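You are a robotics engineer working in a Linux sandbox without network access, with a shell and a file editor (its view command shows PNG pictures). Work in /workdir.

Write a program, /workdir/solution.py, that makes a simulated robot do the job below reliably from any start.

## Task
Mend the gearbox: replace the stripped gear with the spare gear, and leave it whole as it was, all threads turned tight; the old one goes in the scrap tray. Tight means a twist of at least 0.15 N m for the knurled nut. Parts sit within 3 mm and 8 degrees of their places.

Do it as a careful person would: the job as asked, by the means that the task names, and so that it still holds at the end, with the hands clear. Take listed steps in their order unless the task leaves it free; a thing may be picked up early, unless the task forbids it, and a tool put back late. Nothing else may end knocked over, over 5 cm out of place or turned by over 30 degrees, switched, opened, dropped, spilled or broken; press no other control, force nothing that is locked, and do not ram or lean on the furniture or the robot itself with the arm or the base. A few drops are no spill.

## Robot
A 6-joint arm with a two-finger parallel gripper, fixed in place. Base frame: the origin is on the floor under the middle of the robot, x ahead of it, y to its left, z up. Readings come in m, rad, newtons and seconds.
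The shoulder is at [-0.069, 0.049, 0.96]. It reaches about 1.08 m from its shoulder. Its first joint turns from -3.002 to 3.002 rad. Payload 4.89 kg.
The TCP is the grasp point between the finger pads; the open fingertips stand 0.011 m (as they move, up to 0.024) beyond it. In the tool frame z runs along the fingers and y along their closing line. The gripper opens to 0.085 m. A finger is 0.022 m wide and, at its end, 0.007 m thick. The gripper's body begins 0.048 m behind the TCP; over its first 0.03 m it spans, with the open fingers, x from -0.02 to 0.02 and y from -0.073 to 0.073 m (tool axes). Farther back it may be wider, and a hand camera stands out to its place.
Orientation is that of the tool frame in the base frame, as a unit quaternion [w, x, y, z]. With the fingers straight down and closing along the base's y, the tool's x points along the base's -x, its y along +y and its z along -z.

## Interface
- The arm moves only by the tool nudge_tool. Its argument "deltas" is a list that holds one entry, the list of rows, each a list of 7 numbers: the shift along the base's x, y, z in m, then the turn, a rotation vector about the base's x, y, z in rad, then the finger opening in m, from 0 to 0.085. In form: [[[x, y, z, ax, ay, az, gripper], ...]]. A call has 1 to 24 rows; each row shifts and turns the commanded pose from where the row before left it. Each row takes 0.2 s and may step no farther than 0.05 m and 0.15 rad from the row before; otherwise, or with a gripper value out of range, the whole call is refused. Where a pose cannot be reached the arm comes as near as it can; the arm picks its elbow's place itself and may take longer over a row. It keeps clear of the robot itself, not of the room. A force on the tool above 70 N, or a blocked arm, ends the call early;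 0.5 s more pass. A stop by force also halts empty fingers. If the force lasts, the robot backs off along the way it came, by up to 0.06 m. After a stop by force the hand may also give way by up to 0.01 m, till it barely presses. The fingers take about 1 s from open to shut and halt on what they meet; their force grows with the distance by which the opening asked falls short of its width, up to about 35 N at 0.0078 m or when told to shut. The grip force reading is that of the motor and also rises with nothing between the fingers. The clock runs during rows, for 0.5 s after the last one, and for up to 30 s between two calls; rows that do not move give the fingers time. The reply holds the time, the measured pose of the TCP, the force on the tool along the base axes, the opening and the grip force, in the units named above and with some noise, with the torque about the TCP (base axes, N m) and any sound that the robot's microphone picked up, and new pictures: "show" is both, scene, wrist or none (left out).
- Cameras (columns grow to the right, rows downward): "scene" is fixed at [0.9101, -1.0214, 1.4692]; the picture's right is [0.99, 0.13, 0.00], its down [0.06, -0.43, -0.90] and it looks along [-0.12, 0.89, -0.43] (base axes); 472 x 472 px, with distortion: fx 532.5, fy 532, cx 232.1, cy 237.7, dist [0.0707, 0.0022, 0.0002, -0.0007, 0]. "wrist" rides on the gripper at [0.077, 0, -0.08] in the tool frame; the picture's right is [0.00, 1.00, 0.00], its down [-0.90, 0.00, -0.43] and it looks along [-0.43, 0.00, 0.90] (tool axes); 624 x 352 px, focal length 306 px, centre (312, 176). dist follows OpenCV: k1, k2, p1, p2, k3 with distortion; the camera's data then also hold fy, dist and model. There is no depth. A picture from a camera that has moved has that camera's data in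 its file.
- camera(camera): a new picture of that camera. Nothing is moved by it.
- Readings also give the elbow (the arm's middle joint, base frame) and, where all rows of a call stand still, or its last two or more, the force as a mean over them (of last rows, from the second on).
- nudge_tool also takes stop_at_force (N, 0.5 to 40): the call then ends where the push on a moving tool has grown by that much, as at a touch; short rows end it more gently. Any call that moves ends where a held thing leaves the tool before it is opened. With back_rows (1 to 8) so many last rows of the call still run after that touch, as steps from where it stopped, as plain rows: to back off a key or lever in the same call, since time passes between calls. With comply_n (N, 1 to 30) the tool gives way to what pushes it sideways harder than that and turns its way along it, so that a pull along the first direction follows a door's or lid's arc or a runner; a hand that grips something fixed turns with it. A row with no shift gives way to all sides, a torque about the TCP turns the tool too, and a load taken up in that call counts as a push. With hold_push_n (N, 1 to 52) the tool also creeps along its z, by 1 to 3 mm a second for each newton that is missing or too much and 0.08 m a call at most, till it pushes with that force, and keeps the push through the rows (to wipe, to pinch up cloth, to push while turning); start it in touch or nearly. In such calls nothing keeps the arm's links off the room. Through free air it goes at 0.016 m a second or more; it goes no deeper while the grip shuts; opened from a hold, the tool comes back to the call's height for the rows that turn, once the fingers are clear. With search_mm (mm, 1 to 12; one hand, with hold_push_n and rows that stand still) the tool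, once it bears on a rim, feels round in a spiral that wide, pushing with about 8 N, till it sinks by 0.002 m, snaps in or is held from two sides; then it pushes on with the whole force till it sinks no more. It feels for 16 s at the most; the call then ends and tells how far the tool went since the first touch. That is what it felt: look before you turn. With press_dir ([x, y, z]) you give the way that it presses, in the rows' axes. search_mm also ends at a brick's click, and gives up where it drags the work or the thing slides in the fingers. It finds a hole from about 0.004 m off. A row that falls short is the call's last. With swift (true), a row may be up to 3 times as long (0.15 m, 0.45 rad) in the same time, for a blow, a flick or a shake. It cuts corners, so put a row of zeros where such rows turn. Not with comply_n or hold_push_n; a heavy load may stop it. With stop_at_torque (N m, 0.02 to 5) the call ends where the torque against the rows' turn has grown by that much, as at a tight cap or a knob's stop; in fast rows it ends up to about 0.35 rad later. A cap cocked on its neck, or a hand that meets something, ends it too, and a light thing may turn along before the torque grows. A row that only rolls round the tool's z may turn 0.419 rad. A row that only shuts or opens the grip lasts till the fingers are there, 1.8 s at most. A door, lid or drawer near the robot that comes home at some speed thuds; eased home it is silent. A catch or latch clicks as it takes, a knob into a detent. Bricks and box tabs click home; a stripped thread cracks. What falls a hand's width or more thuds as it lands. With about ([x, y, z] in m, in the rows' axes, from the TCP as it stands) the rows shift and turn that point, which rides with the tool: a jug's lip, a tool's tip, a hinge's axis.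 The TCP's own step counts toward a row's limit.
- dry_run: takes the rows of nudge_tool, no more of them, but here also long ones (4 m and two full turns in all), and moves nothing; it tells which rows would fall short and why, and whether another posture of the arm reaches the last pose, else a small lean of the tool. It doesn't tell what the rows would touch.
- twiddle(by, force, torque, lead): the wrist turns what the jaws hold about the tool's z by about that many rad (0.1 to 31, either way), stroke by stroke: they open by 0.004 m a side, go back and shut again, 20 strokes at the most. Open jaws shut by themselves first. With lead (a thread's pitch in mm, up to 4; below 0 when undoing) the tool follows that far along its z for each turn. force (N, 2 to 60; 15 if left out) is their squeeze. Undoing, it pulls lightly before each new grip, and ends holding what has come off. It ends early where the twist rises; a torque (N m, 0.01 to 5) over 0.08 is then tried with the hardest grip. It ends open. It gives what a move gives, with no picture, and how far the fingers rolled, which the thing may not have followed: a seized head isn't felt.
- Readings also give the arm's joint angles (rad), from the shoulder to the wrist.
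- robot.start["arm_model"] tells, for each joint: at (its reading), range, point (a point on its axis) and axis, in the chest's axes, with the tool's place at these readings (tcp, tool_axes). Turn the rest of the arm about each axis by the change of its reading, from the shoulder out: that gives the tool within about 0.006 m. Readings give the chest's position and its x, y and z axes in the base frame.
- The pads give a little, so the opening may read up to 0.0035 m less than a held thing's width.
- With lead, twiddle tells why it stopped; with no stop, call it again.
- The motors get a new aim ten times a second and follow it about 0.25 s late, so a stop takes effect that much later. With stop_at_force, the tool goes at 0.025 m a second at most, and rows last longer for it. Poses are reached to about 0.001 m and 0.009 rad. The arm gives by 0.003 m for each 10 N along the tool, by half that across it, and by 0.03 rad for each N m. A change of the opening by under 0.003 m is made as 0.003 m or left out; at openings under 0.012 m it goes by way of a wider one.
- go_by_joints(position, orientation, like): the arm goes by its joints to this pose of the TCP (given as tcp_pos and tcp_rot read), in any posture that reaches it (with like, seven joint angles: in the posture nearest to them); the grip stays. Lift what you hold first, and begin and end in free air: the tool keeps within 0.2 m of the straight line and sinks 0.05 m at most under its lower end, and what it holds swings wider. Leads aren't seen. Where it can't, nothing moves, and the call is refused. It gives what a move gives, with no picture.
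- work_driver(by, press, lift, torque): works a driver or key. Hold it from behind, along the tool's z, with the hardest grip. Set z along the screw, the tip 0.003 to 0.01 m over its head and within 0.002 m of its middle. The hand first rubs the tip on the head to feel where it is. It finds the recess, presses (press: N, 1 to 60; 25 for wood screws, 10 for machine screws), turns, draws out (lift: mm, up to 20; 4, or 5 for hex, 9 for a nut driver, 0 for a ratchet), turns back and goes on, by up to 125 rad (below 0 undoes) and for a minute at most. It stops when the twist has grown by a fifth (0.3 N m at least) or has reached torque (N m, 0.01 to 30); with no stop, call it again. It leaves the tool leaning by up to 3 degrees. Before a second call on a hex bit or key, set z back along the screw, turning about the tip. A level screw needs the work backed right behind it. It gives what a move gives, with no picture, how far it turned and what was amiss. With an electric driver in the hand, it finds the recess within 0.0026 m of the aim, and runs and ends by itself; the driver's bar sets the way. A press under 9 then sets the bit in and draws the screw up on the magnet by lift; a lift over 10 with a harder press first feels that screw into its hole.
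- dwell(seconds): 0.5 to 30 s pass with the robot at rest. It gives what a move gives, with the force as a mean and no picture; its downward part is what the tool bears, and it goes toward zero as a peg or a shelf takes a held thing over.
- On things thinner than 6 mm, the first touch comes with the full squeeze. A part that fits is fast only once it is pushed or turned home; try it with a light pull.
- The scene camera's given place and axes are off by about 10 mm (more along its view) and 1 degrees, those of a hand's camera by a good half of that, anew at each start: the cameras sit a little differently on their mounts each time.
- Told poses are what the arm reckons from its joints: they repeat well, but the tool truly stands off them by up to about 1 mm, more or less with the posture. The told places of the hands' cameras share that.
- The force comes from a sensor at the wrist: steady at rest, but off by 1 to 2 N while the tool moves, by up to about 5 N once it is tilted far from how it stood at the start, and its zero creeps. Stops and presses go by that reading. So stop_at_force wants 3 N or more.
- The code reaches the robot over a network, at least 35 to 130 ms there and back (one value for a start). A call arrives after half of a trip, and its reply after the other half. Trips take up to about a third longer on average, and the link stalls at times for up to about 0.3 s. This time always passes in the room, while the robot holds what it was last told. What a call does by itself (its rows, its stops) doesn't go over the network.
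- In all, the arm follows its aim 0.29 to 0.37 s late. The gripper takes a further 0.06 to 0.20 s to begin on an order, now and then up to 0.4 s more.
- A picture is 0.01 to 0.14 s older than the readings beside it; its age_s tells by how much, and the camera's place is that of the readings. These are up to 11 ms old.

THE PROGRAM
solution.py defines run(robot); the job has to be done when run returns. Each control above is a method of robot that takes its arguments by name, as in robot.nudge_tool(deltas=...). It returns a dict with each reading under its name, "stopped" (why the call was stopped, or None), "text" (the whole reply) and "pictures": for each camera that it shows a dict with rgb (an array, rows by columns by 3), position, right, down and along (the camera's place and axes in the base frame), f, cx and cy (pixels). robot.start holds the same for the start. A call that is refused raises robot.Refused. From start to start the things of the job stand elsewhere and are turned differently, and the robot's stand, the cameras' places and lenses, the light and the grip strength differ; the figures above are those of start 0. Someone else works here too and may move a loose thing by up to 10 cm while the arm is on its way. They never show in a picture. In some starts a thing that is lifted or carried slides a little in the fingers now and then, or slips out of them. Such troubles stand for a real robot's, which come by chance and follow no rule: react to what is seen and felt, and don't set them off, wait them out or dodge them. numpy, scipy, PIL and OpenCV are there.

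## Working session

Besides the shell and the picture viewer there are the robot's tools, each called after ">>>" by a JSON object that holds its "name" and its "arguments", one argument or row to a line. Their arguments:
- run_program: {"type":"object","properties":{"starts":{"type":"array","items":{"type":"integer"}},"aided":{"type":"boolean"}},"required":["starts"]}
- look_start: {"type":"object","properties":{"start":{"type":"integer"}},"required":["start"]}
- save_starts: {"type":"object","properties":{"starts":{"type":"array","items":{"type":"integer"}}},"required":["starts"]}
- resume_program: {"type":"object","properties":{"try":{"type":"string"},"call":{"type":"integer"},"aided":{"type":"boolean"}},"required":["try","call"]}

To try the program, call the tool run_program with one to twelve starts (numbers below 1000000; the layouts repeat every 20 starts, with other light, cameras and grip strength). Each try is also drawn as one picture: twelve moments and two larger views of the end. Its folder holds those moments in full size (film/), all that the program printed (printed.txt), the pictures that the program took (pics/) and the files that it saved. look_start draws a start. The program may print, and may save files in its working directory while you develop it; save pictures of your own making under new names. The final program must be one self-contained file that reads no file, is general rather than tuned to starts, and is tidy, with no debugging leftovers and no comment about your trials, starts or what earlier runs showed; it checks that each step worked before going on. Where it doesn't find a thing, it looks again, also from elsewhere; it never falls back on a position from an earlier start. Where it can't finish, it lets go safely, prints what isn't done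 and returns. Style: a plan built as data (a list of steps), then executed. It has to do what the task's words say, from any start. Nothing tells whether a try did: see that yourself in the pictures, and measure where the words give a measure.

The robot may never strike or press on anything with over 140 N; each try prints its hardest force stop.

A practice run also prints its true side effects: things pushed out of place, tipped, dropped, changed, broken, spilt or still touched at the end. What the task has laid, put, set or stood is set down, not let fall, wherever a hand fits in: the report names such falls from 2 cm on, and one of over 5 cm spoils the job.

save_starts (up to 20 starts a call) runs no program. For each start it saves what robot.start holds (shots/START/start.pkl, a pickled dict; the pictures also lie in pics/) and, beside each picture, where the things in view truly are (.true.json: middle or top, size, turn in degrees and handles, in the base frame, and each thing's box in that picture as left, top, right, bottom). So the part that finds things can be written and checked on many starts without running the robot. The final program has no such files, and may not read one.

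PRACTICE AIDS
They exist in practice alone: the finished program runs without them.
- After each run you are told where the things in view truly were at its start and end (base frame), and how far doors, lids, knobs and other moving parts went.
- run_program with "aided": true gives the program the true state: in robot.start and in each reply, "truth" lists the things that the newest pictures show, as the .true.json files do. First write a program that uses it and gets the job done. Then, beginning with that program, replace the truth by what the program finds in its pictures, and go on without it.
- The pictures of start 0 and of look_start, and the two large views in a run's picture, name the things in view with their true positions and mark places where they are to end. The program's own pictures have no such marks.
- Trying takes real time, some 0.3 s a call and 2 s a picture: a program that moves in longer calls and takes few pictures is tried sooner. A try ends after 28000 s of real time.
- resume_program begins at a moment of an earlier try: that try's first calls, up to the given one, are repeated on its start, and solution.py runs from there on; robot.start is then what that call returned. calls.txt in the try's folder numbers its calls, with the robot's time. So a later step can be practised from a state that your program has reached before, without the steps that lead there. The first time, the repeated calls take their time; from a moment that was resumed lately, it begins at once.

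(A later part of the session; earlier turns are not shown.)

View /workdir/tmp/s.png

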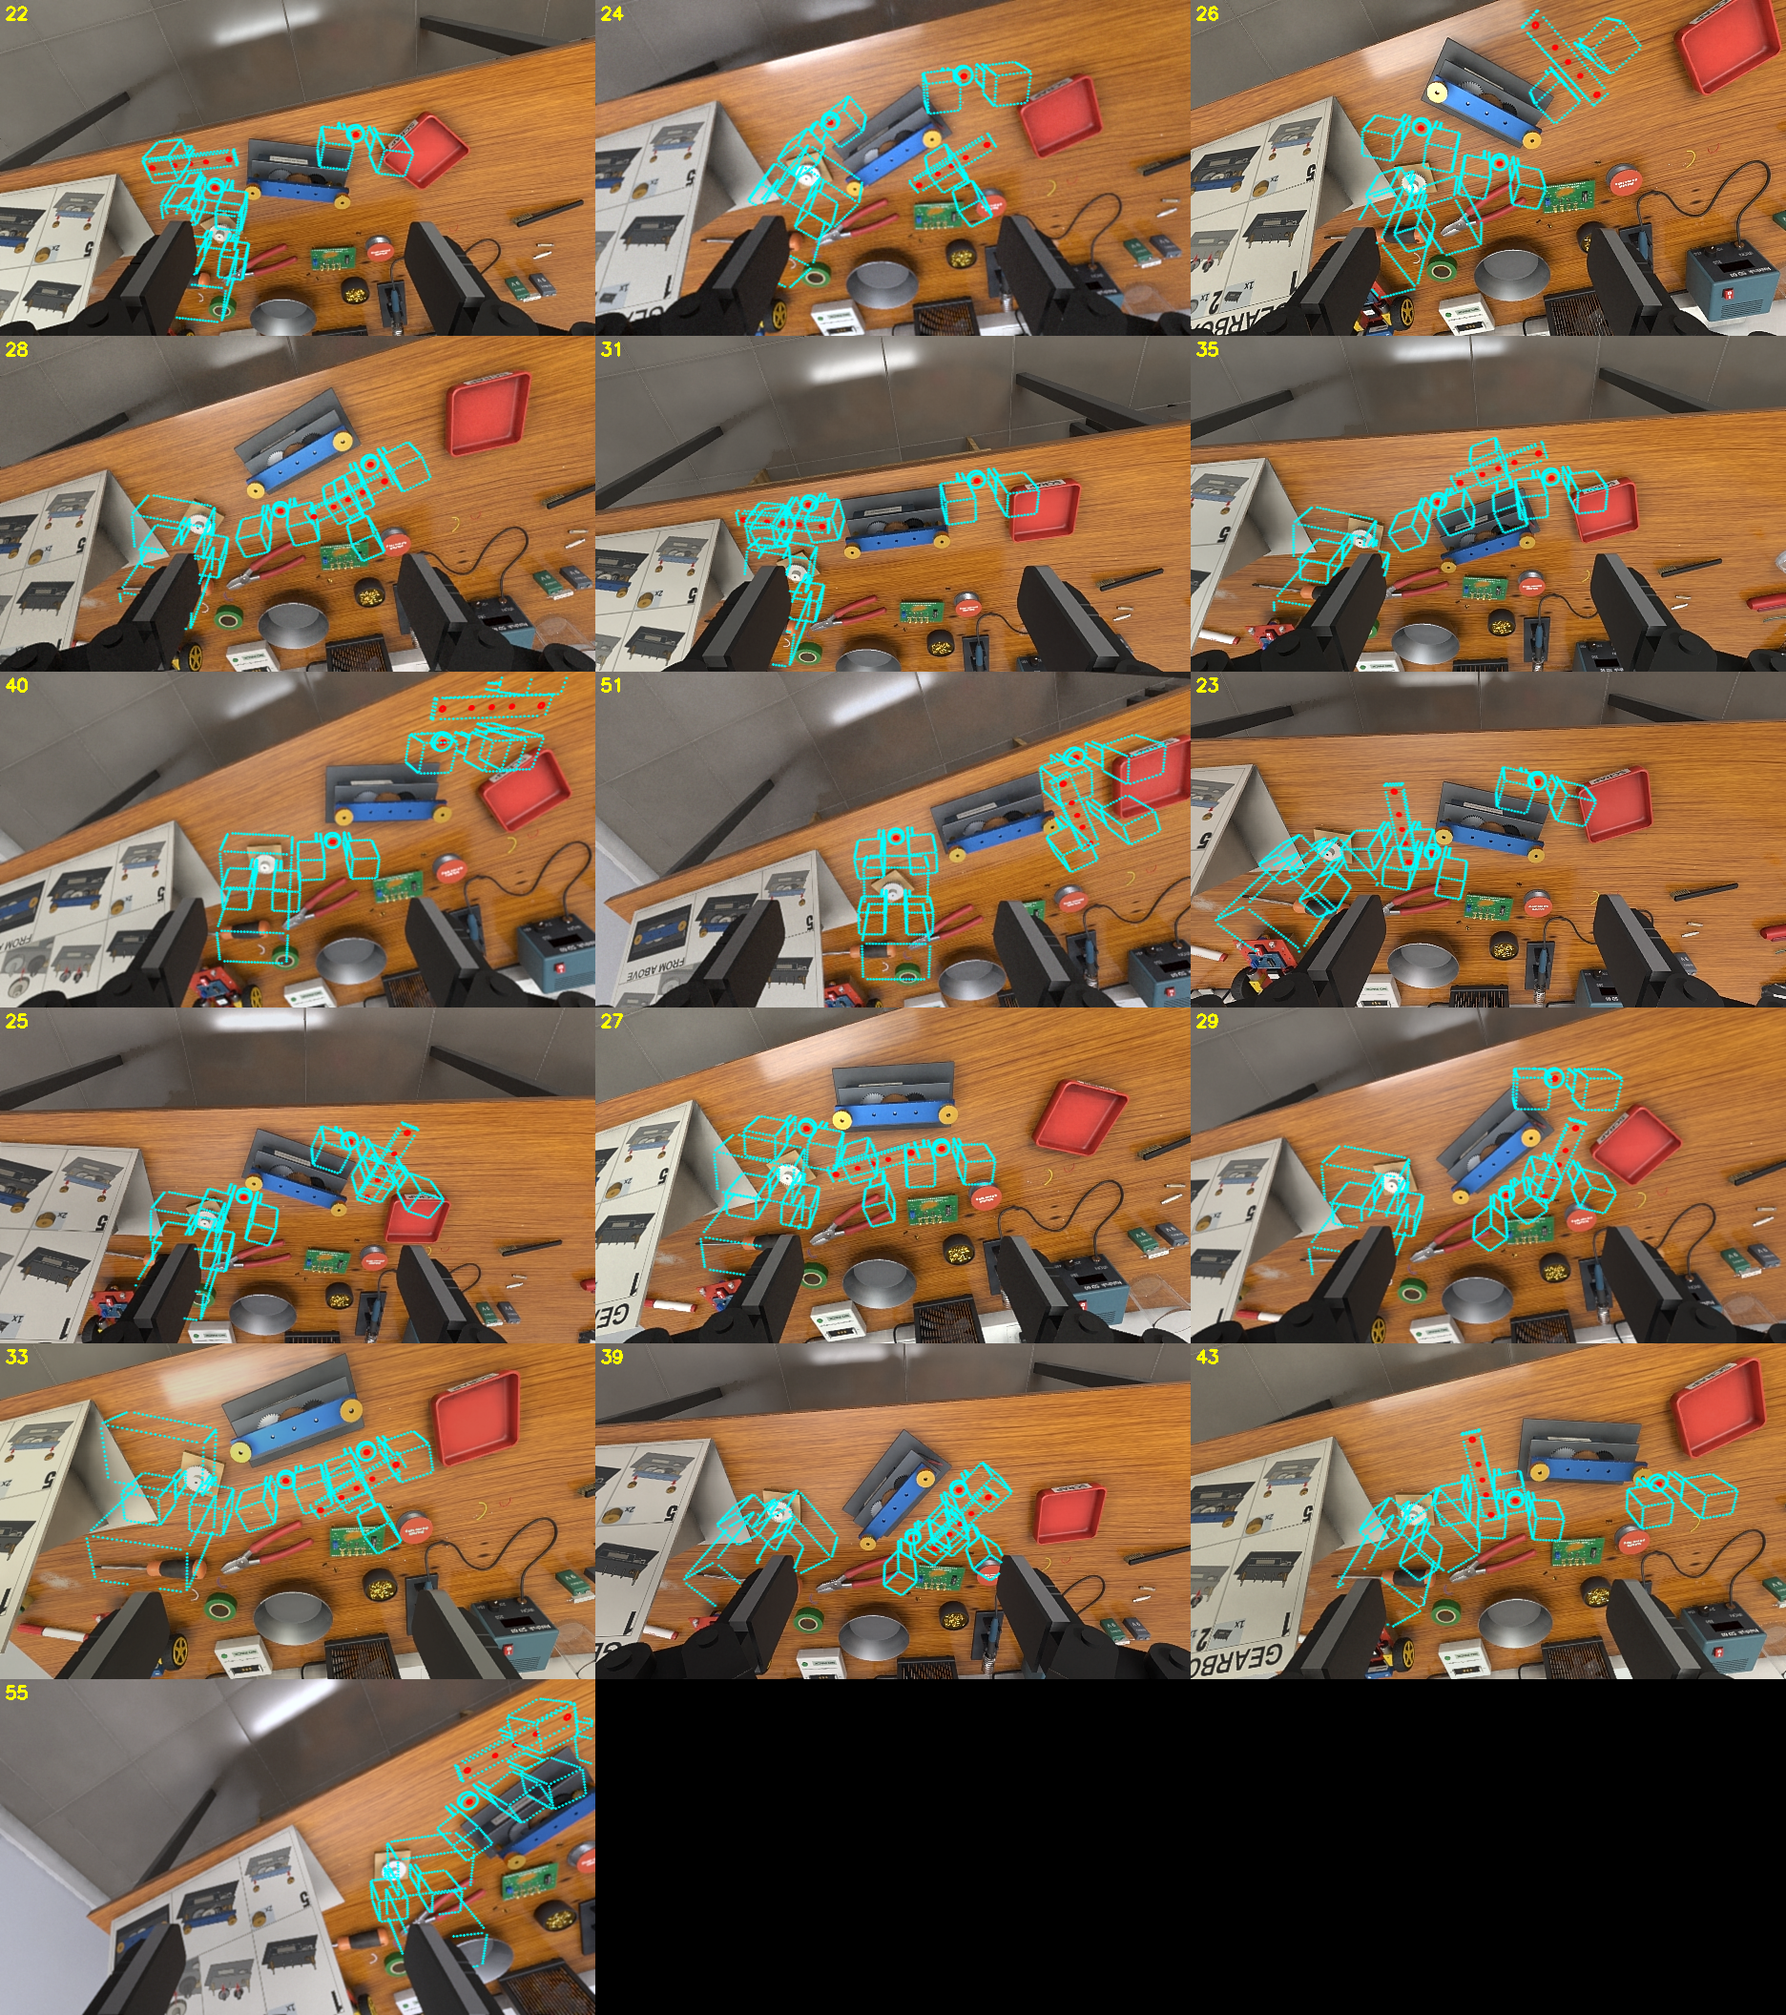

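```bash
cd /workdir; ls; wc -l src/*.py; cat build.sh; cat devhooks.py
```

```text
build.sh
dev.py
devhooks.py
lib_explore.py
old
pics
runs
shots
show.py
solution.py
src
start0
sub.py
t1.py
t10.py
t11.py
t12.py
t13.py
t14.py
t2.py
t3.py
t4.py
t5.py
t6.py
t7.py
t8.py
t9.py
tmp
topview.py
   75 src/a_poses.py
  122 src/b_shapes.py
   90 src/c_things.py
  246 src/d_pictures.py
  123 src/e_arm.py
  491 src/f_job.py
   38 src/g_plan.py
 1185 total
#!/bin/bash
# usage: build.sh [dev]
cd /workdir
python - "$@" <<'PY'
import glob,sys
s='\n\n\n'.join(open(f).read().strip('\n') for f in sorted(glob.glob('src/[a-z]_*.py')))+'\n'
if 'dev' in sys.argv: s+=open('devhooks.py').read()
for a in sys.argv[1:]:
    if a.endswith('.py'): s+='\n'+open(a).read()
open('solution.py','w').write(s); compile(s,'solution.py','exec'); print(len(s.split('\n')),'lines')
PY


# ---- development hooks (not part of the final program)
import pickle as _pk, time as _tm, traceback as _tb, sys as _sys
_LOG=[]; _F=open('dev.txt','w'); _S={'t':0,'job':None,'truth':None}
def _w(*a): print(f"[{_S['t']:.1f}]",*a,file=_F,flush=True)
def _r(v,k=1000,n=1): return (np.asarray(v,float)*k).round(n).tolist()
def _callers():
    f=_sys._getframe(2); out=[]
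    while f and f.f_code.co_name!='carry_out':
        if not f.f_code.co_name.startswith(('_','<')) and f.f_code.co_name not in('send','read'): out.append(f.f_code.co_name)
        f=f.f_back
    return '<'.join(out[:4])
_read0=Arm.read
def _read(self,reply):
    _S['t']=reply['time_s']; _S['reply']=reply
    if reply.get('truth'): _S['truth']=reply['truth']
    _w('   ',_callers(),_r(reply['tcp_pos']),'q7',reply['joint angles'][6],'w',reply['width'],'gf',reply['grip_force'],'F',reply['force'],'Tz',reply['ft_torque'][2],str(reply.get('stopped') or '')[:70])
    return _read0(self,reply)
Arm.read=_read
_look0=Job.look
def _look(self):
    _S['job']=self
    before=self.grip if self.arm.holding else None
    v=_look0(self); r=_S['reply']
    _LOG.append(dict(tag=_callers(),t=_S['t'],pic=r['pictures']['wrist'],truth=r.get('truth'),pos=r['tcp_pos'],rot=r['tcp_rot'],width=r['width'],mount=self.mount.copy(),gain=self.gain,bench=self.bench,
        gearbox=self.gearbox and (self.gearbox.p,self.gearbox.R),held=self.arm.holding and self.held.name,grip=before and (before.p,before.R),fitted=[t.name for t in self.things.values() if t.fitted],
        poses={t.name:(t.pose.p,t.pose.R) for t in self.things.values() if t.pose}))
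    _w('LOOK',len(_LOG)-1,_callers(),'' if before is None else f'grip {_r(before.p)} -> {_r(self.grip.p)} yaw {self.grip.yaw:.3f} tilt {self.grip.tilt:.3f}')
    for o in r.get('truth') or []:
        key=(o['name'],tuple(o.get('centre',o.get('top'))),o.get('yaw'),o.get('tilt'))
        if key not in _S.setdefault('seen',set()):
            _S['seen'].add(key); _w('      TRUE',*key, ('in hand '+str(_r(self.arm.hand.inverse()(key[1])))) if apart(key[1],self.arm.hand.p)<0.03 and abs(key[1][2]-self.arm.hand.p[2])<0.05 else '')
    return v
Job.look=_look
_rate0=rate
def rate(view,kind,pose,share):
    m=_rate0(view,kind,pose,share); _S.setdefault('rates',[]).append(f'{m:.2f}({share:.2f})'); return m
_locate0=locate
def locate(view,kind,guesses,reach,*a,**k):
    _S['rates']=[]; t=_tm.process_time(); p=_locate0(view,kind,guesses,reach,*a,**k)
    _w('  locate',kind.tint.__name__,len(kind.shape.solids),f'reach {reach:.3f}',*_S['rates'],'->',p and (_r(p.p),round(math.degrees(p.yaw),2),'off',_r(p.p-guesses[0].p),'tilt',round(p.tilt,2)),f'{_tm.process_time()-t:.1f}s'); return p
_tri0=triangulate
def triangulate(*a):
    p,s=_tri0(*a); _w('  triangulate',_r(p.p),round(s,2)); return p,s
_cal0=Job.calibrate
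def _cal(self):
    try: _cal0(self)
    finally: _w('MOUNT',_r(self.mount),'gearbox',_r(self.gearbox.p),math.degrees(self.gearbox.yaw))
Job.calibrate=_cal
_carry0=carry_out
def carry_out(job,words,*a):
    _w('STEP',words); ok=_carry0(job,words,*a); _S.setdefault('times',[]).append(round(_S['t'])); return ok
_init0=Setback.__init__
def _sinit(self,*a): _w('SETBACK',*a); Exception.__init__(self,*a)
Setback.__init__=_sinit
_run0=run
def run(robot):
    try: _run0(robot)
    except Exception: print(_tb.format_exc()[-900:]); _w(_tb.format_exc())
    finally: _pk.dump(_LOG,open('log.pkl','wb')); print('times',_S.get('times'))
```

```bash
cd /workdir; cat src/a_*.py src/b_*.py src/c_*.py
```

```text
"""Mend the gearbox: swap its stripped gear for the spare and screw it together again."""
import math
from dataclasses import dataclass, field, replace
from functools import cached_property

import cv2
import numpy as np
from scipy import ndimage
from scipy.optimize import least_squares
from scipy.spatial.transform import Rotation

UP = np.array([0.0, 0.0, 1.0])
PI = math.pi


# ---------------------------------------------------------------------------- poses

def turn(yaw, pitch=0.0, roll=0.0):
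    """Rotation matrix: roll about x, then pitch about y, then yaw about z."""
    return Rotation.from_euler('xyz', [roll, pitch, yaw]).as_matrix()


def heading(angle):
    return np.array([math.cos(angle), math.sin(angle), 0.0])


def bearing(way):
    return math.atan2(way[1], way[0])


def wrap(angle, period=2 * PI):
    return (angle + period / 2) % period - period / 2


def apart(a, b):
    """Distance between two points as seen from above."""
    return math.hypot(a[0] - b[0], a[1] - b[1])


def at_height(point, z):
    return np.array([point[0], point[1], z], float)


@dataclass
class Pose:
    p: np.ndarray
    R: np.ndarray

    def __call__(self, points):
        return np.asarray(points, float) @ self.R.T + self.p

    def __matmul__(self, other):
        return Pose(self(other.p), self.R @ other.R)

    def inverse(self):
        return Pose(-self.R.T @ self.p, self.R.T)

    def moved(self, shift):
        return Pose(self.p + shift, self.R)

    def changed(self, six):
        """This pose shifted along and turned about its own axes."""
        return self @ Pose(np.array(six[:3], float), Rotation.from_rotvec(six[3:6]).as_matrix())

    @property
    def yaw(self):
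        return math.atan2(-self.R[0, 1], self.R[1, 1])

    @property
    def tilt(self):
        return math.acos(np.clip(self.R[2, 2], -1, 1))


def level(p, yaw=0.0):
    return Pose(np.array(p, float), turn(yaw))
# --------------------------------------------------------------------------- shapes

# Weights of red, green and blue that rise across one kind of edge; ANY takes any change.
ANY, TO_LIGHT, TO_WOOD, TO_BLUE = (0, 0, 0), (0.4, 0.4, 0.2), (1.0, 0, -0.8), (-0.7, 0, 0.7)

# A point on an edge: the edge's direction, the faces that meet there, and how it looks.
EDGE = np.dtype([('at', float, 3), ('along', float, 3), ('face', float, 3), ('side', float, 3),
                 ('colour', float, 3), ('weight', float), ('bore', bool)])


def edge(at, along, face, side, colour, weight, bore=False):
    points = np.zeros(len(at), EDGE)
    for name, value in zip(EDGE.names, (at, along, face, side, colour, weight, bore)):
        points[name] = value
    return points


def ring(middle, radius, face, colour, weight=1.0, bore=False):
    angles = np.linspace(0, 2 * PI, int(np.clip(radius / 0.0003, 16, 48)), endpoint=False)
    out = np.column_stack([np.cos(angles), np.sin(angles), 0 * angles])
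    return edge(middle + radius * out, np.cross(UP, out), face * UP, out, colour, weight, bore)


@dataclass
class Solid:
    """A box, or an upright cylinder, in a thing's frame. With no weight it only hides things."""
    middle: np.ndarray
    half: np.ndarray
    colour: tuple = ANY
    weight: float = 1.0
    round: bool = False
    toothed: bool = False  # then its rim looks like an edge only from afar

    def hides(self, points, eye, swell):
        """Which points it hides from the eye, if it is larger by swell all round."""
        start, half = points - self.middle, self.half + swell
        way = eye - points + 1e-9
        ends = np.stack([(-half - start) / way, (half - start) / way])
        enters, leaves = ends.min(0).max(-1), ends.max(0).min(-1)
        if self.round:
            a, b = (way[..., :2] ** 2).sum(-1), (way * start)[..., :2].sum(-1)
            root = np.sqrt(np.maximum(b * b - a * ((start[..., :2] ** 2).sum(-1) - half[0] ** 2), 0))
            enters, leaves = np.maximum(enters, (-b - root) / a), np.minimum(leaves, (root - b) / a)
        return np.maximum(enters, 0) < np.minimum(leaves, 1)

    @cached_property
    def corners(self):
        """Points along its sharp edges."""
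        if self.round:
            return np.concatenate([ring(self.middle + face * self.half * UP, self.half[0], face,
                                        self.colour, self.weight) for face in (1, -1)])
        parts, axes = [], np.eye(3)
        for along, first, second in ((0, 2, 1), (1, 2, 0), (2, 0, 1)):
            run = np.linspace(-0.86, 0.86, int(np.clip(self.half[along] / 0.002, 1, 24)))
            for face in (axes[first], -axes[first]):
                for side in (axes[second], -axes[second]):
                    at = self.middle + self.half * (face + side + np.outer(run, axes[along]))
                    parts.append(edge(at, axes[along], face, side, self.colour, self.weight))
        return np.concatenate(parts)

    def edges(self, eye):
        """Its sharp edges and, if it is round, the lines where its wall turns away from the eye."""
        parts = [self.corners]
        if self.round:
            radius, towards = self.half[0], bearing(eye - self.middle)
            spread = math.acos(radius / max(apart(eye, self.middle), radius))
            for way in (towards - spread, towards + spread):
                out, forth = heading(way), heading(way + PI / 2)
                at = self.middle + radius * out + np.outer(np.linspace(-0.7, 0.7, 5), self.half * UP)
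                parts.append(edge(at, UP, out + forth, out - forth, self.colour, self.weight))
        points = np.concatenate(parts)
        if self.toothed:
            points['weight'] *= min(eye @ eye / 0.45 ** 2, 1)
        return points


def slab(length, width, foot, top, x=0.0, y=0.0, **look):
    return Solid(np.array([x, y, (foot + top) / 2]), np.array([length, width, top - foot]) / 2, **look)


def rod(radius, foot, top, x=0.0, **look):
    return slab(2 * radius, 2 * radius, foot, top, x, round=True, **look)


@dataclass
class Shape:
    """What a thing looks like. Its frame has its origin in the middle of its underside."""
    solids: list
    bores: list = field(default_factory=list)  # each the middle of its mouth, its radius and its colour

    def joined(self, other, place):
        return Shape(self.solids + [replace(solid, middle=solid.middle + place) for solid in other.solids],
                     self.bores + [(np.add(middle, place), *rest) for middle, *rest in other.bores])

    @cached_property
    def corners(self):
        return np.concatenate([solid.corners['at'] for solid in self.solids])

    @cached_property
    def mouths(self):
        return np.array([middle for middle, *_ in self.bores])

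    def outline(self, eye):
        """The points of its edges that show from the eye."""
        points = np.concatenate([solid.edges(eye) for solid in self.solids if solid.weight] +
                                [ring(middle, radius, 1, colour, bore=True) for middle, radius, colour in self.bores])
        face, side = (((eye - points['at']) * points[name]).sum(1) > 0 for name in ('face', 'side'))
        crease = face & side & points['colour'].any(1)
        points = points[np.where(points['bore'], face, (face | side) & ~crease)]
        for solid in self.solids:
            points = points[~solid.hides(points['at'], eye, -0.0002)]
        return points


def fingers(opening):
    """The two fingers and their links, in the hand's frame."""
    tip, out = 0.033 - math.sqrt(0.057 ** 2 - (opening / 2 - 0.0063) ** 2), opening / 2 + 0.0015
    return Shape([slab(width, thickness, tip + foot, tip + top, y=way * (out + thickness / 2)) for way in (1, -1)
                  for width, thickness, foot, top in ((0.022, 0.0075, 0, 0.039), (0.036, 0.038, 0.039, 0.09))])


PALM = Shape([slab(0.05, 0.08, 0.048, 0.15), slab(0.05, 0.08, 0.066, 0.11, x=-0.08)])  # with the camera
# --------------------------------------------------------------------------- things

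BENCH = 0.75
WOOD = np.array([175.0, 113.0, 60.0])  # pictures are balanced so that the bench has this colour

# The gearbox, measured from the middle of its underside.
STUD, AXLE = 0.066, 0.027
GEAR_SEAT, BRIDGE_SEAT, NUT_SEAT = 0.038, 0.061, 0.069
AXLE_TOP, STUD_TOP, THREAD_TOP = 0.065, 0.078, 0.074
PITCH = 0.0008
BLOCK_TOP, TRAY_FLOOR = 0.01, 0.004


def wooden(r, g, b):
    return (g > 0.52 * r) & (g < 0.76 * r) & (b > 0.25 * g) & (b < 0.8 * g)


def glaring(r, g, b):
    return (r > 170) & (g >= 0.76 * r) & (g < r) & (b > 0.6 * g) & (b < g)


def white(r, g, b):
    return (r > 130) & (b > 0.72 * r) & (b < 1.15 * r)


def blue(r, g, b):
    return (b > 1.3 * r) & (b > 1.1 * g) & (b > 70)


def red(r, g, b):
    return (r > 1.6 * g) & (b > 0.7 * g) & (r > 90)


def brass(r, g, b):
    return (g > 0.7 * r) & (b < 0.95 * g) & (r > 90)


def brown(r, g, b):
    return (g > 0.5 * r) & (g < 0.85 * r) & (b < g)


def whatever(r, g, b):
    return r >= 0


def grey(r, g, b):
    return (b > 0.8 * r) & (b < 1.3 * r)


@dataclass
class Kind:
    """How a kind of thing is known in a picture, and how it is held."""
    shape: Shape
    tint: callable
    marks: list  # points that show its tint
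    period: float = 0.0  # the turn after which it looks the same; none if it is round
    sure: float = 0.17  # the least match with a picture that counts
    tips: float = 0.0  # the fingertips' height over its underside
    width: float = 0.0  # its width between the fingers
    bulk: Shape = None  # the room that it takes up, if its shape does not tell


def around(radius, z):
    return [radius * heading(angle) + z * UP for angle in np.arange(6) * PI / 3]


CASING = Kind(Shape([slab(0.1699, 0.0958, 0.0045, 0.0072, colour=TO_WOOD),
                     slab(0.1498, 0.0555, 0.0335, 0.0376, colour=TO_WOOD),
                     slab(0.12, 0.045, 0.006, 0.034, weight=0),
                     *(rod(0.0023, BRIDGE_SEAT, STUD_TOP, x) for x in (STUD, -STUD)),
                     *(rod(0.005, GEAR_SEAT, BRIDGE_SEAT, x, weight=0) for x in (STUD, -STUD)),
                     *(rod(0.0195, GEAR_SEAT, 0.05, x, weight=0) for x in (AXLE, -AXLE))]),
              grey, [(x, way * y, z) for x in (-0.055, 0.055) for way in (1, -1)
                     for y, z in ((0.022, 0.0376), (0.043, 0.0072))], PI, sure=0.18)
BRIDGE = Kind(Shape([slab(0.152, 0.026, 0, 0.008)],
                    [((x, 0, 0.008), 0.00205, TO_BLUE) for x in (-AXLE, 0, AXLE)] +
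                    [((x, 0, 0.008), 0.003, TO_BLUE) for x in (-STUD, STUD)]),
              blue, [(x, y, 0.008) for x in (-0.045, -0.02, 0.02, 0.045) for y in (-0.007, 0.007)], PI,
              sure=0.25, tips=0.0013, width=0.026)
NUT = Kind(Shape([rod(0.01185, 0.005, 0.015), rod(0.006, 0, 0.005)], [((0, 0, 0.015), 0.0026, TO_LIGHT)]),
           brass, around(0.007, 0.015), tips=0.002, width=0.0235)
SPARE_GEAR = Kind(Shape([rod(0.0195, 0.006, 0.0125, toothed=True), rod(0.0075, 0, 0.006),
                         rod(0.008, 0.0125, 0.022)], [((0, 0, 0.022), 0.002, TO_LIGHT)]),
                  white, around(0.013, 0.0125), tips=0.014, width=0.0157)
STRIPPED_GEAR = replace(SPARE_GEAR, tint=brown)
TRAY = Kind(Shape([slab(0.097, 0.097, 0.022, 0.024)]), red, around(0.035, 0.014), PI / 2, sure=0.25,
            bulk=Shape([slab(0.097, 0.097, 0, TRAY_FLOOR)] +
                       [slab(0.097, 0.004, 0, 0.024, y=side) for side in (0.047, -0.047)] +
                       [slab(0.004, 0.097, 0, 0.024, x=side) for side in (0.047, -0.047)]))
BLOCK = Shape([rod(0.037, 0, BLOCK_TOP)])
```

```bash
cd /workdir; cat src/d_*.py src/e_*.py
```

```text
# ------------------------------------------------------------------------- pictures

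MOUNT_LOOSE = np.array([0.006] * 3 + [0.01] * 3)  # how far the hand's camera may sit from its told place


class View:
    """A picture with its camera; screens lists the (pose, shape) of things that stand in its way."""

    def __init__(self, picture, mount, gain, screens):
        self.rgb = np.asarray(picture['rgb'], np.float32) * np.float32(gain)
        axes = np.column_stack([picture['right'], picture['down'], picture['along']])
        self.told = Pose(np.array(picture['position'], float), Rotation.from_matrix(axes).as_matrix())
        self.focus = np.array([picture['f'], picture.get('fy', picture['f'])])
        self.centre = np.array([picture['cx'], picture['cy']]) - 0.5
        self.size = np.array(self.rgb.shape[1::-1])
        self.screens, self.tints = screens, {}
        self.set_mount(mount)

    def set_mount(self, mount):
        """mount is the camera's offset from its told place."""
        self.camera = self.told.changed(mount)

    def project(self, points):
        local = (points - self.camera.p) @ self.camera.R
        return local[..., :2] / np.maximum(local[..., 2:], 1e-4) * self.focus + self.centre

    def in_sight(self, points):
        pixels = self.project(points)
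        seen = ((pixels >= 3) & (pixels <= self.size - 4)).all(-1)
        for pose, shape in self.screens:
            local = pose.inverse()
            for solid in shape.solids:
                seen[seen] = ~solid.hides(local(points[seen]), local(self.camera.p), 0.001)
        return seen

    def sample(self, layer, points):
        """What a layer of the picture's size holds where these points show."""
        pixels = np.clip(np.rint(self.project(points)), 0, self.size - 1).astype(int)
        return layer[pixels[..., 1], pixels[..., 0]]

    def tinted(self, tint):
        if tint not in self.tints:
            self.tints[tint] = tint(*cv2.split(cv2.GaussianBlur(self.rgb, (0, 0), 0.8)))
        return self.tints[tint]

    @cached_property
    def grain(self):
        """For each pixel a complex number: how plain an edge is there, and twice its direction."""
        slope = (cv2.Scharr(self.rgb, -1, 1, 0) + 1j * cv2.Scharr(self.rgb, -1, 0, 1)) / 32
        doubled = (slope ** 2).mean(2) / ((np.abs(slope) ** 2).mean(2) + 25)
        return ndimage.gaussian_filter(doubled, 0.8)

    def outline(self, shape, pose):
        """A thing's edge points in sight, their pixels, and the way out across them."""
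        points = shape.outline(pose.inverse()(self.camera.p))
        points = points[self.in_sight(pose(points['at']))]
        pixels = self.project(pose(points['at']))
        way_out = np.where(points['bore'][:, None], 0, points['face']) + points['side']
        along, out = (self.project(pose(points['at'] + 1e-4 * way)) - pixels for way in (points['along'], way_out))
        across = along[:, ::-1] * [1, -1] / np.maximum(np.linalg.norm(along, axis=1, keepdims=True), 1e-9)
        return points, pixels, across * np.sign((across * out).sum(1, keepdims=True))


def grid(reach, cell):
    """Level shifts, a cell apart, that fill a square."""
    steps = np.arange(-math.ceil(reach / cell), math.ceil(reach / cell) + 1) * cell
    return np.stack(np.meshgrid(steps, steps, [0.0]), -1)[:, :, 0]


def likeness(view, shape, pose, shifts):
    """How well the picture's edges run along the shape's, for each of some small shifts of the pose."""
    points, _, across = view.outline(shape, pose)
    weights = points['weight'] * (across @ [1, -1j]) ** 2
    return (view.sample(view.grain, pose(points['at']) + shifts[:, None]) @ weights).real / (np.abs(weights).sum() + 20)


def tint_share(view, kind, pose, shifts):
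    """The share of a thing's marks in sight that show its tint, for each shift of the pose."""
    marks = pose(kind.marks) + shifts[:, None]
    seen = view.in_sight(marks)
    return (view.sample(view.tinted(kind.tint), marks) & seen).sum(1) / np.maximum(seen.sum(1), 2)


def scan(view, kind, guess, reach, sweep, shun):
    """The poses, up to reach and sweep from the guess, at which the picture is most like the thing."""
    cell = 1.6 * np.linalg.norm(guess.p - view.camera.p) / view.focus[0]
    shifts = grid(reach, cell).reshape(-1, 3)
    for place in shun:
        shifts = shifts[np.linalg.norm((guess.p + shifts - place)[:, :2], axis=1) > 0.018]
    if sweep > 0.2:
        patches = cv2.blur(np.float32(view.tinted(kind.tint)), (9, 9))
        middles = guess(np.mean(kind.marks, 0)) + shifts
        shifts = shifts[(view.sample(patches, middles) > 0.15) & view.in_sight(middles)]
        shifts = shifts[view.sample(view.tinted(wooden), guess(around(0.1, 0)) + shifts[:, None]).sum(1) >= 2]
    found = []
    for angle in np.linspace(-sweep, sweep, 2 * math.ceil(sweep * kind.shape.solids[0].half[0] / cell) + 1):
        pose = Pose(guess.p, turn(angle) @ guess.R)
        likely = shifts[tint_share(view, kind, pose, shifts) > 0.45]
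        tiles = np.rint(likely / 0.04) @ [1, 1000, 0]
        for tile in np.unique(tiles):
            near = likely[tiles == tile]
            scores = likeness(view, kind.shape, pose.moved(near.mean(0)), near - near.mean(0))
            found.append((scores.max(), pose.moved(near[scores.argmax()])))
    best = []
    for _, pose in sorted(found, key=lambda entry: -entry[0]):
        if len(best) < 3 and all(apart(pose.p, other.p) > 0.01 for other in best):
            best.append(pose)
    return best


def trace(view, shape, pose, span):
    """Looks for each edge point within span pixels of where the pose puts it, and tells how plain it is."""
    points, pixels, across = view.outline(shape, pose)
    if not len(points):
        return points, pixels, across, np.zeros(0)
    steps = np.arange(-span - 0.75, span + 0.76, 0.25)
    lines = np.float32(pixels[:, None] + steps[None, :, None] * across[:, None])
    rgb = cv2.remap(view.rgb, lines, None, cv2.INTER_CUBIC, borderMode=cv2.BORDER_REPLICATE)
    change, steps = rgb[:, 4:] - rgb[:, :-4], steps[2:-2]
    rise = np.where(points['colour'].any(1, keepdims=True), (change * points['colour'][:, None]).sum(2),
                    np.linalg.norm(change, axis=2) / 1.7)
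    peak = (rise[:, 1:-1] >= rise[:, :-2]) & (rise[:, 1:-1] >= rise[:, 2:])
    merit = np.where(peak, rise[:, 1:-1], 0) * np.exp(-0.5 * (steps[1:-1] / span) ** 2)
    best, rows = merit.argmax(1) + 1, np.arange(len(pixels))
    before, top, after = (rise[rows, best + i] for i in (-1, 0, 1))
    offset = steps[best] + 0.125 * (after - before) / np.maximum(2 * top - before - after, 1e-6)
    good = (merit.max(1) > 0) & (top > 4)
    return points, pixels + np.where(good, offset, 0)[:, None] * across, across, np.clip(top / 15, 0, 1) * good


def fit(views, shape, guess, loose, mount=None):
    """Moves the guess until the shape lies on the pictures' edges.

    loose tells how far it may be off along and about its own axes. If the camera's mount is
    given, that is bettered too, in place. Gives the pose and the share of edges that agree.
    """
    loose = np.array(loose if mount is None else [*loose, *MOUNT_LOOSE], float)
    free, change = loose > 0, np.zeros(len(loose))

    def misses(x):
        change[free] = x
        pose, parts = guess.changed(change), []
        for view, (points, pixels, across, _) in zip(views, found):
            if mount is not None:
                view.set_mount(mount + change[6:])
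            parts.append(((view.project(pose(points['at'])) - pixels) * across).sum(1))
        return np.concatenate(parts)

    for span in (3, 2, 1.5):
        found = [trace(view, shape, guess.changed(change), span) for view in views]
        weight, plain = np.hstack([(points['weight'], plain) for points, _, _, plain in found])
        best = least_squares(lambda x: np.concatenate([misses(x) * weight * plain, 0.5 * x / loose[free]]),
                             change[free], x_scale=loose[free], loss='cauchy', f_scale=span / 4, max_nfev=10)
        agrees = (np.abs(misses(best.x)) < 0.9) & (plain > 0.3)
    if mount is not None:
        mount += change[6:]
    return guess.changed(change), weight[agrees].sum() / max(weight.sum(), 50)


def play(kind, height=0.0):
    """How far a thing that lies level may be off a scanned pose, as fit takes it."""
    return [0.003, 0.003, height, 0, 0, 0.03 * bool(kind.period)]


def rate(view, kind, pose, share):
    """How well a fitted pose matches a picture, in its edges and its colour."""
    still = np.zeros((1, 3))
    return share * likeness(view, kind.shape, pose, still)[0] * min(1.3 * tint_share(view, kind, pose, still)[0], 1)


def locate(view, kind, guesses, reach, sweep=0.05, height=0.0, shun=()):
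    """The thing's pose near one of the guesses and away from the places to shun, if it shows there."""
    best, found = kind.sure, None
    for guess in guesses:
        for rough in scan(view, kind, guess, reach, min(sweep, kind.period / 2), shun):
            pose, share = fit([view], kind.shape, rough, play(kind, height))
            match = rate(view, kind, pose, share)
            if match > best:
                best, found = match, pose
    return found


def triangulate(views, kind, poses):
    """The pose of a thing that each of two pictures has shown at a guessed height."""
    top = kind.shape.mouths[0] * UP
    rays = [pose(top) - view.camera.p for view, pose in zip(views, poses)]
    lengths = np.linalg.lstsq(np.column_stack([rays[0], -rays[1]]), views[1].camera.p - views[0].camera.p, rcond=None)[0]
    return fit(views, kind.shape, poses[1].moved((lengths[1] - 1) * rays[1]), play(kind, 0.003))


def patch(corners, size):
    """A mask of that size, set within the corners' convex hull."""
    hull = cv2.convexHull(np.int32(np.clip(np.rint(corners), -9999, 9999)))
    return cv2.fillConvexPoly(np.zeros(size, np.uint8), hull, 1) > 0


class BenchMap:
    """Where the pictures have shown the bench to be bare, and from that how much room there is over it."""
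    CELL, LEVEL, HIGH = 0.003, 0.002, 0.15
    CLUTTER = 0.035  # the height allowed for things that are not known

    def __init__(self, middle):
        self.places = middle + grid(0.42, self.CELL)
        self.size = self.places.shape[:2]
        self.bare, self.pale = np.zeros((2, *self.size), bool)

    def cells(self, points):
        return np.rint((points - self.places[0, 0]) / [self.CELL, self.CELL, self.LEVEL]).astype(int)

    def distances(self, mask):
        """How far each place is from the mask."""
        return self.CELL * cv2.distanceTransform(np.uint8(~mask), cv2.DIST_L2, 5)

    def note(self, view, things):
        """Takes in a picture, but for what the known things, each a (pose, shape), hide in it."""
        hidden = np.any([patch(view.project(pose(solid.corners['at'])), view.size[::-1])
                         for pose, shape in things for solid in shape.solids], 0)
        seen = view.in_sight(self.places) & ~view.sample(ndimage.binary_dilation(hidden, iterations=3), self.places)
        wood, light, glare = (view.sample(view.tinted(tint), self.places) for tint in (wooden, white, glaring))
        self.bare[seen & ~glare] = wood[seen & ~glare]
        self.pale[seen] = light[seen]

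    def room(self, things):
        """Gives a function that tells how far clouds of points keep clear of everything, sideways.

        Wide pale things, such as a stand with a leaflet, may be tall.
        """
        tops = np.full(self.size, -np.inf)
        for pose, shape in things:
            for solid in shape.solids:
                corners = self.cells(pose(solid.corners['at']))
                covered = patch(corners[:, :2], self.size)
                tops[covered] = np.maximum(tops[covered], corners[:, 2].max())
        strange = cv2.medianBlur(np.uint8(~self.bare & (self.distances(tops > -np.inf) > 0.008)), 5)
        tall = cv2.morphologyEx(strange & self.pale, cv2.MORPH_OPEN, np.ones((8, 8)))
        for mask, berth, height in ((strange, 0.01, self.CLUTTER), (tall, 0.015, self.HIGH)):
            near = self.distances(mask > 0) < berth
            tops[near] = np.maximum(tops[near], height / self.LEVEL)
        gaps = np.array([self.distances(tops > level) - self.distances(tops <= level)
                         for level in range(round(self.HIGH / self.LEVEL))]).T

        def clearance(clouds):
            cells = np.clip(self.cells(clouds), 0, np.array(gaps.shape) - 1)
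            return gaps[cells[..., 0], cells[..., 1], cells[..., 2]].min(-1)

        return clearance
# ------------------------------------------------------------------------------ arm

TIP, FINGER = 0.0235, 0.011  # the fingertips' reach beyond the TCP in a grip, and half their width
WRIST = 0.242  # from the TCP up to the wrist's joints
WIDE = 0.085
ROLL = 2.8  # how far the wrist may roll either way
STILL = np.zeros((1, 6))


class Setback(Exception):
    """Something did not work out; the step may be tried again."""


class Arm:
    """The arm. The hand's frame lies at the TCP, with z up the fingers and x away from the camera."""

    def __init__(self, robot):
        self.robot, self.opening, self.holding = robot, WIDE, False
        self.axis = np.array(robot.start['arm_model']['point'][0])
        self.read(robot.start)

    def read(self, reply):
        w, x, y, z = reply['tcp_rot']
        self.hand = Pose(np.array(reply['tcp_pos']), Rotation.from_quat([x, y, z, w]).as_matrix() * [-1, 1, -1])
        self.swing, *_, self.roll = reply['joint angles']
        self.width, self.twist = reply['width'], reply['ft_torque'][2]
        if self.holding and (self.width < 0.008 or 'left the tool' in str(reply['stopped'])):
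            self.holding = False
            raise Setback('it slipped out of the fingers')
        return reply

    def deltas(self, rows):
        """Rows as the robot takes them, rounded so that the roundings do not add up."""
        rounded = np.diff(np.cumsum(rows, 0).round(4), axis=0, prepend=0).round(4)
        return [[row + [self.opening] for row in rounded.tolist()]]

    def send(self, rows, **guard):
        """Runs the rows and tells whether the guard ended them."""
        for first in range(0, len(rows), 24):
            stopped = self.read(self.robot.nudge_tool(deltas=self.deltas(rows[first:first + 24]), **guard))['stopped']
            if stopped and not guard:
                raise Setback(f'the arm was held up ({stopped})')
            if stopped:
                return True
        return False

    def route(self, goals, step, spin=0.14):
        """Rows that lead in straight lines through the goals, with the wrist turning the way that it can."""
        def wound(pose, roll=0.0):
            near = self.swing - roll + wrap(bearing(pose.p) - bearing(self.hand.p))
            lean = Rotation.from_matrix(turn(-pose.yaw) @ pose.R).as_rotvec()
            return np.array([*pose.p, near + wrap(pose.yaw - near), *lean])

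        stops, legs = [wound(self.hand, self.roll), *map(wound, goals)], []
        for start, end in zip(stops, stops[1:]):
            way = end - start
            count = math.ceil(max(np.linalg.norm(way[:3]) / step, np.linalg.norm(way[3:]) / spin, 1))
            line = np.linspace(start, end, count + 1)
            turns = Rotation.from_euler('z', line[:, 3:4]) * Rotation.from_rotvec(line[:, 4:])
            legs += [np.hstack([np.diff(line[:, :3], axis=0), (turns[1:] * turns[:-1].inv()).as_rotvec()]), STILL]
        return np.vstack(legs[:-1])

    def reaches(self, pose):
        """Whether the hand gets there with a little to spare."""
        rows = self.route([pose.moved(0.006 * heading(bearing(pose.p)))], 1.0, 1.0)
        return 'would fall short' not in self.robot.dry_run(deltas=self.deltas(rows))

    def stretch(self, pose):
        """How far out the wrist is from the arm's first axis."""
        return np.linalg.norm((pose(WRIST * UP) - self.axis)[..., :2], axis=-1)

    def drawn_in(self, pose):
        """The pose, or if that is too far away, one nearer to the robot."""
        for _ in range(30):
            if self.reaches(pose):
                return pose
            pose = pose.moved(-0.006 * heading(bearing(pose.p)))
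        raise Setback('it is out of reach')

    def travel(self, goal, clear):
        """Goes to the goal, or to over it, without crossing anything below the height clear."""
        goals = [self.hand, goal] if self.hand.p[2] < clear - 0.003 else [goal]
        goals = [self.drawn_in(pose.moved(max(clear - pose.p[2], 0) * UP)) for pose in goals]
        self.send(self.route(goals, 0.022 if self.holding else 0.04))

    def feel(self, goal, step=0.005, force=4):
        """Goes slowly towards the goal and tells whether it touched something on the way."""
        return self.send(self.route([goal], step, 0.05), stop_at_force=force)

    def settle(self, goal, within=0.0003):
        """Takes out what is left of the way to a pose close by."""
        for _ in range(5):
            off = goal.inverse() @ self.hand
            if apart(goal.p, self.hand.p) < within and abs(off.p[2]) < 2 * within and abs(off.yaw) < 25 * within:
                return
            self.send(self.route([goal], 0.005))

    def roll_by(self, angle, pitch=0.0, **guard):
        """Rolls the wrist, clockwise from above, and follows a thread of that pitch."""
        count = math.ceil(abs(angle) / 0.41 + 1e-6)
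        down = -self.hand.R[:, 2]
        return self.send(np.tile(np.concatenate([down * pitch / (2 * PI), down]) * angle / count, (count, 1)), **guard)

    def open(self, opening):
        self.holding, self.opening = False, opening
        self.send(STILL)

    def shut(self, width):
        """Shuts the fingers on something of that width."""
        self.open(0.0)
        if abs(self.width - width) > 0.003:
            raise Setback('the fingers did not shut on it')
        self.holding = True

    def twiddle(self, **options):
        """Has the wrist work a nut by itself and tells why it stopped."""
        self.holding = False
        stopped = self.read(self.robot.twiddle(**options))['stopped']
        self.opening = min(round(self.width, 4), WIDE)
        return str(stopped)

    def picture(self):
        return self.read(self.robot.nudge_tool(deltas=self.deltas(STILL), show='wrist'))['pictures']['wrist']
```

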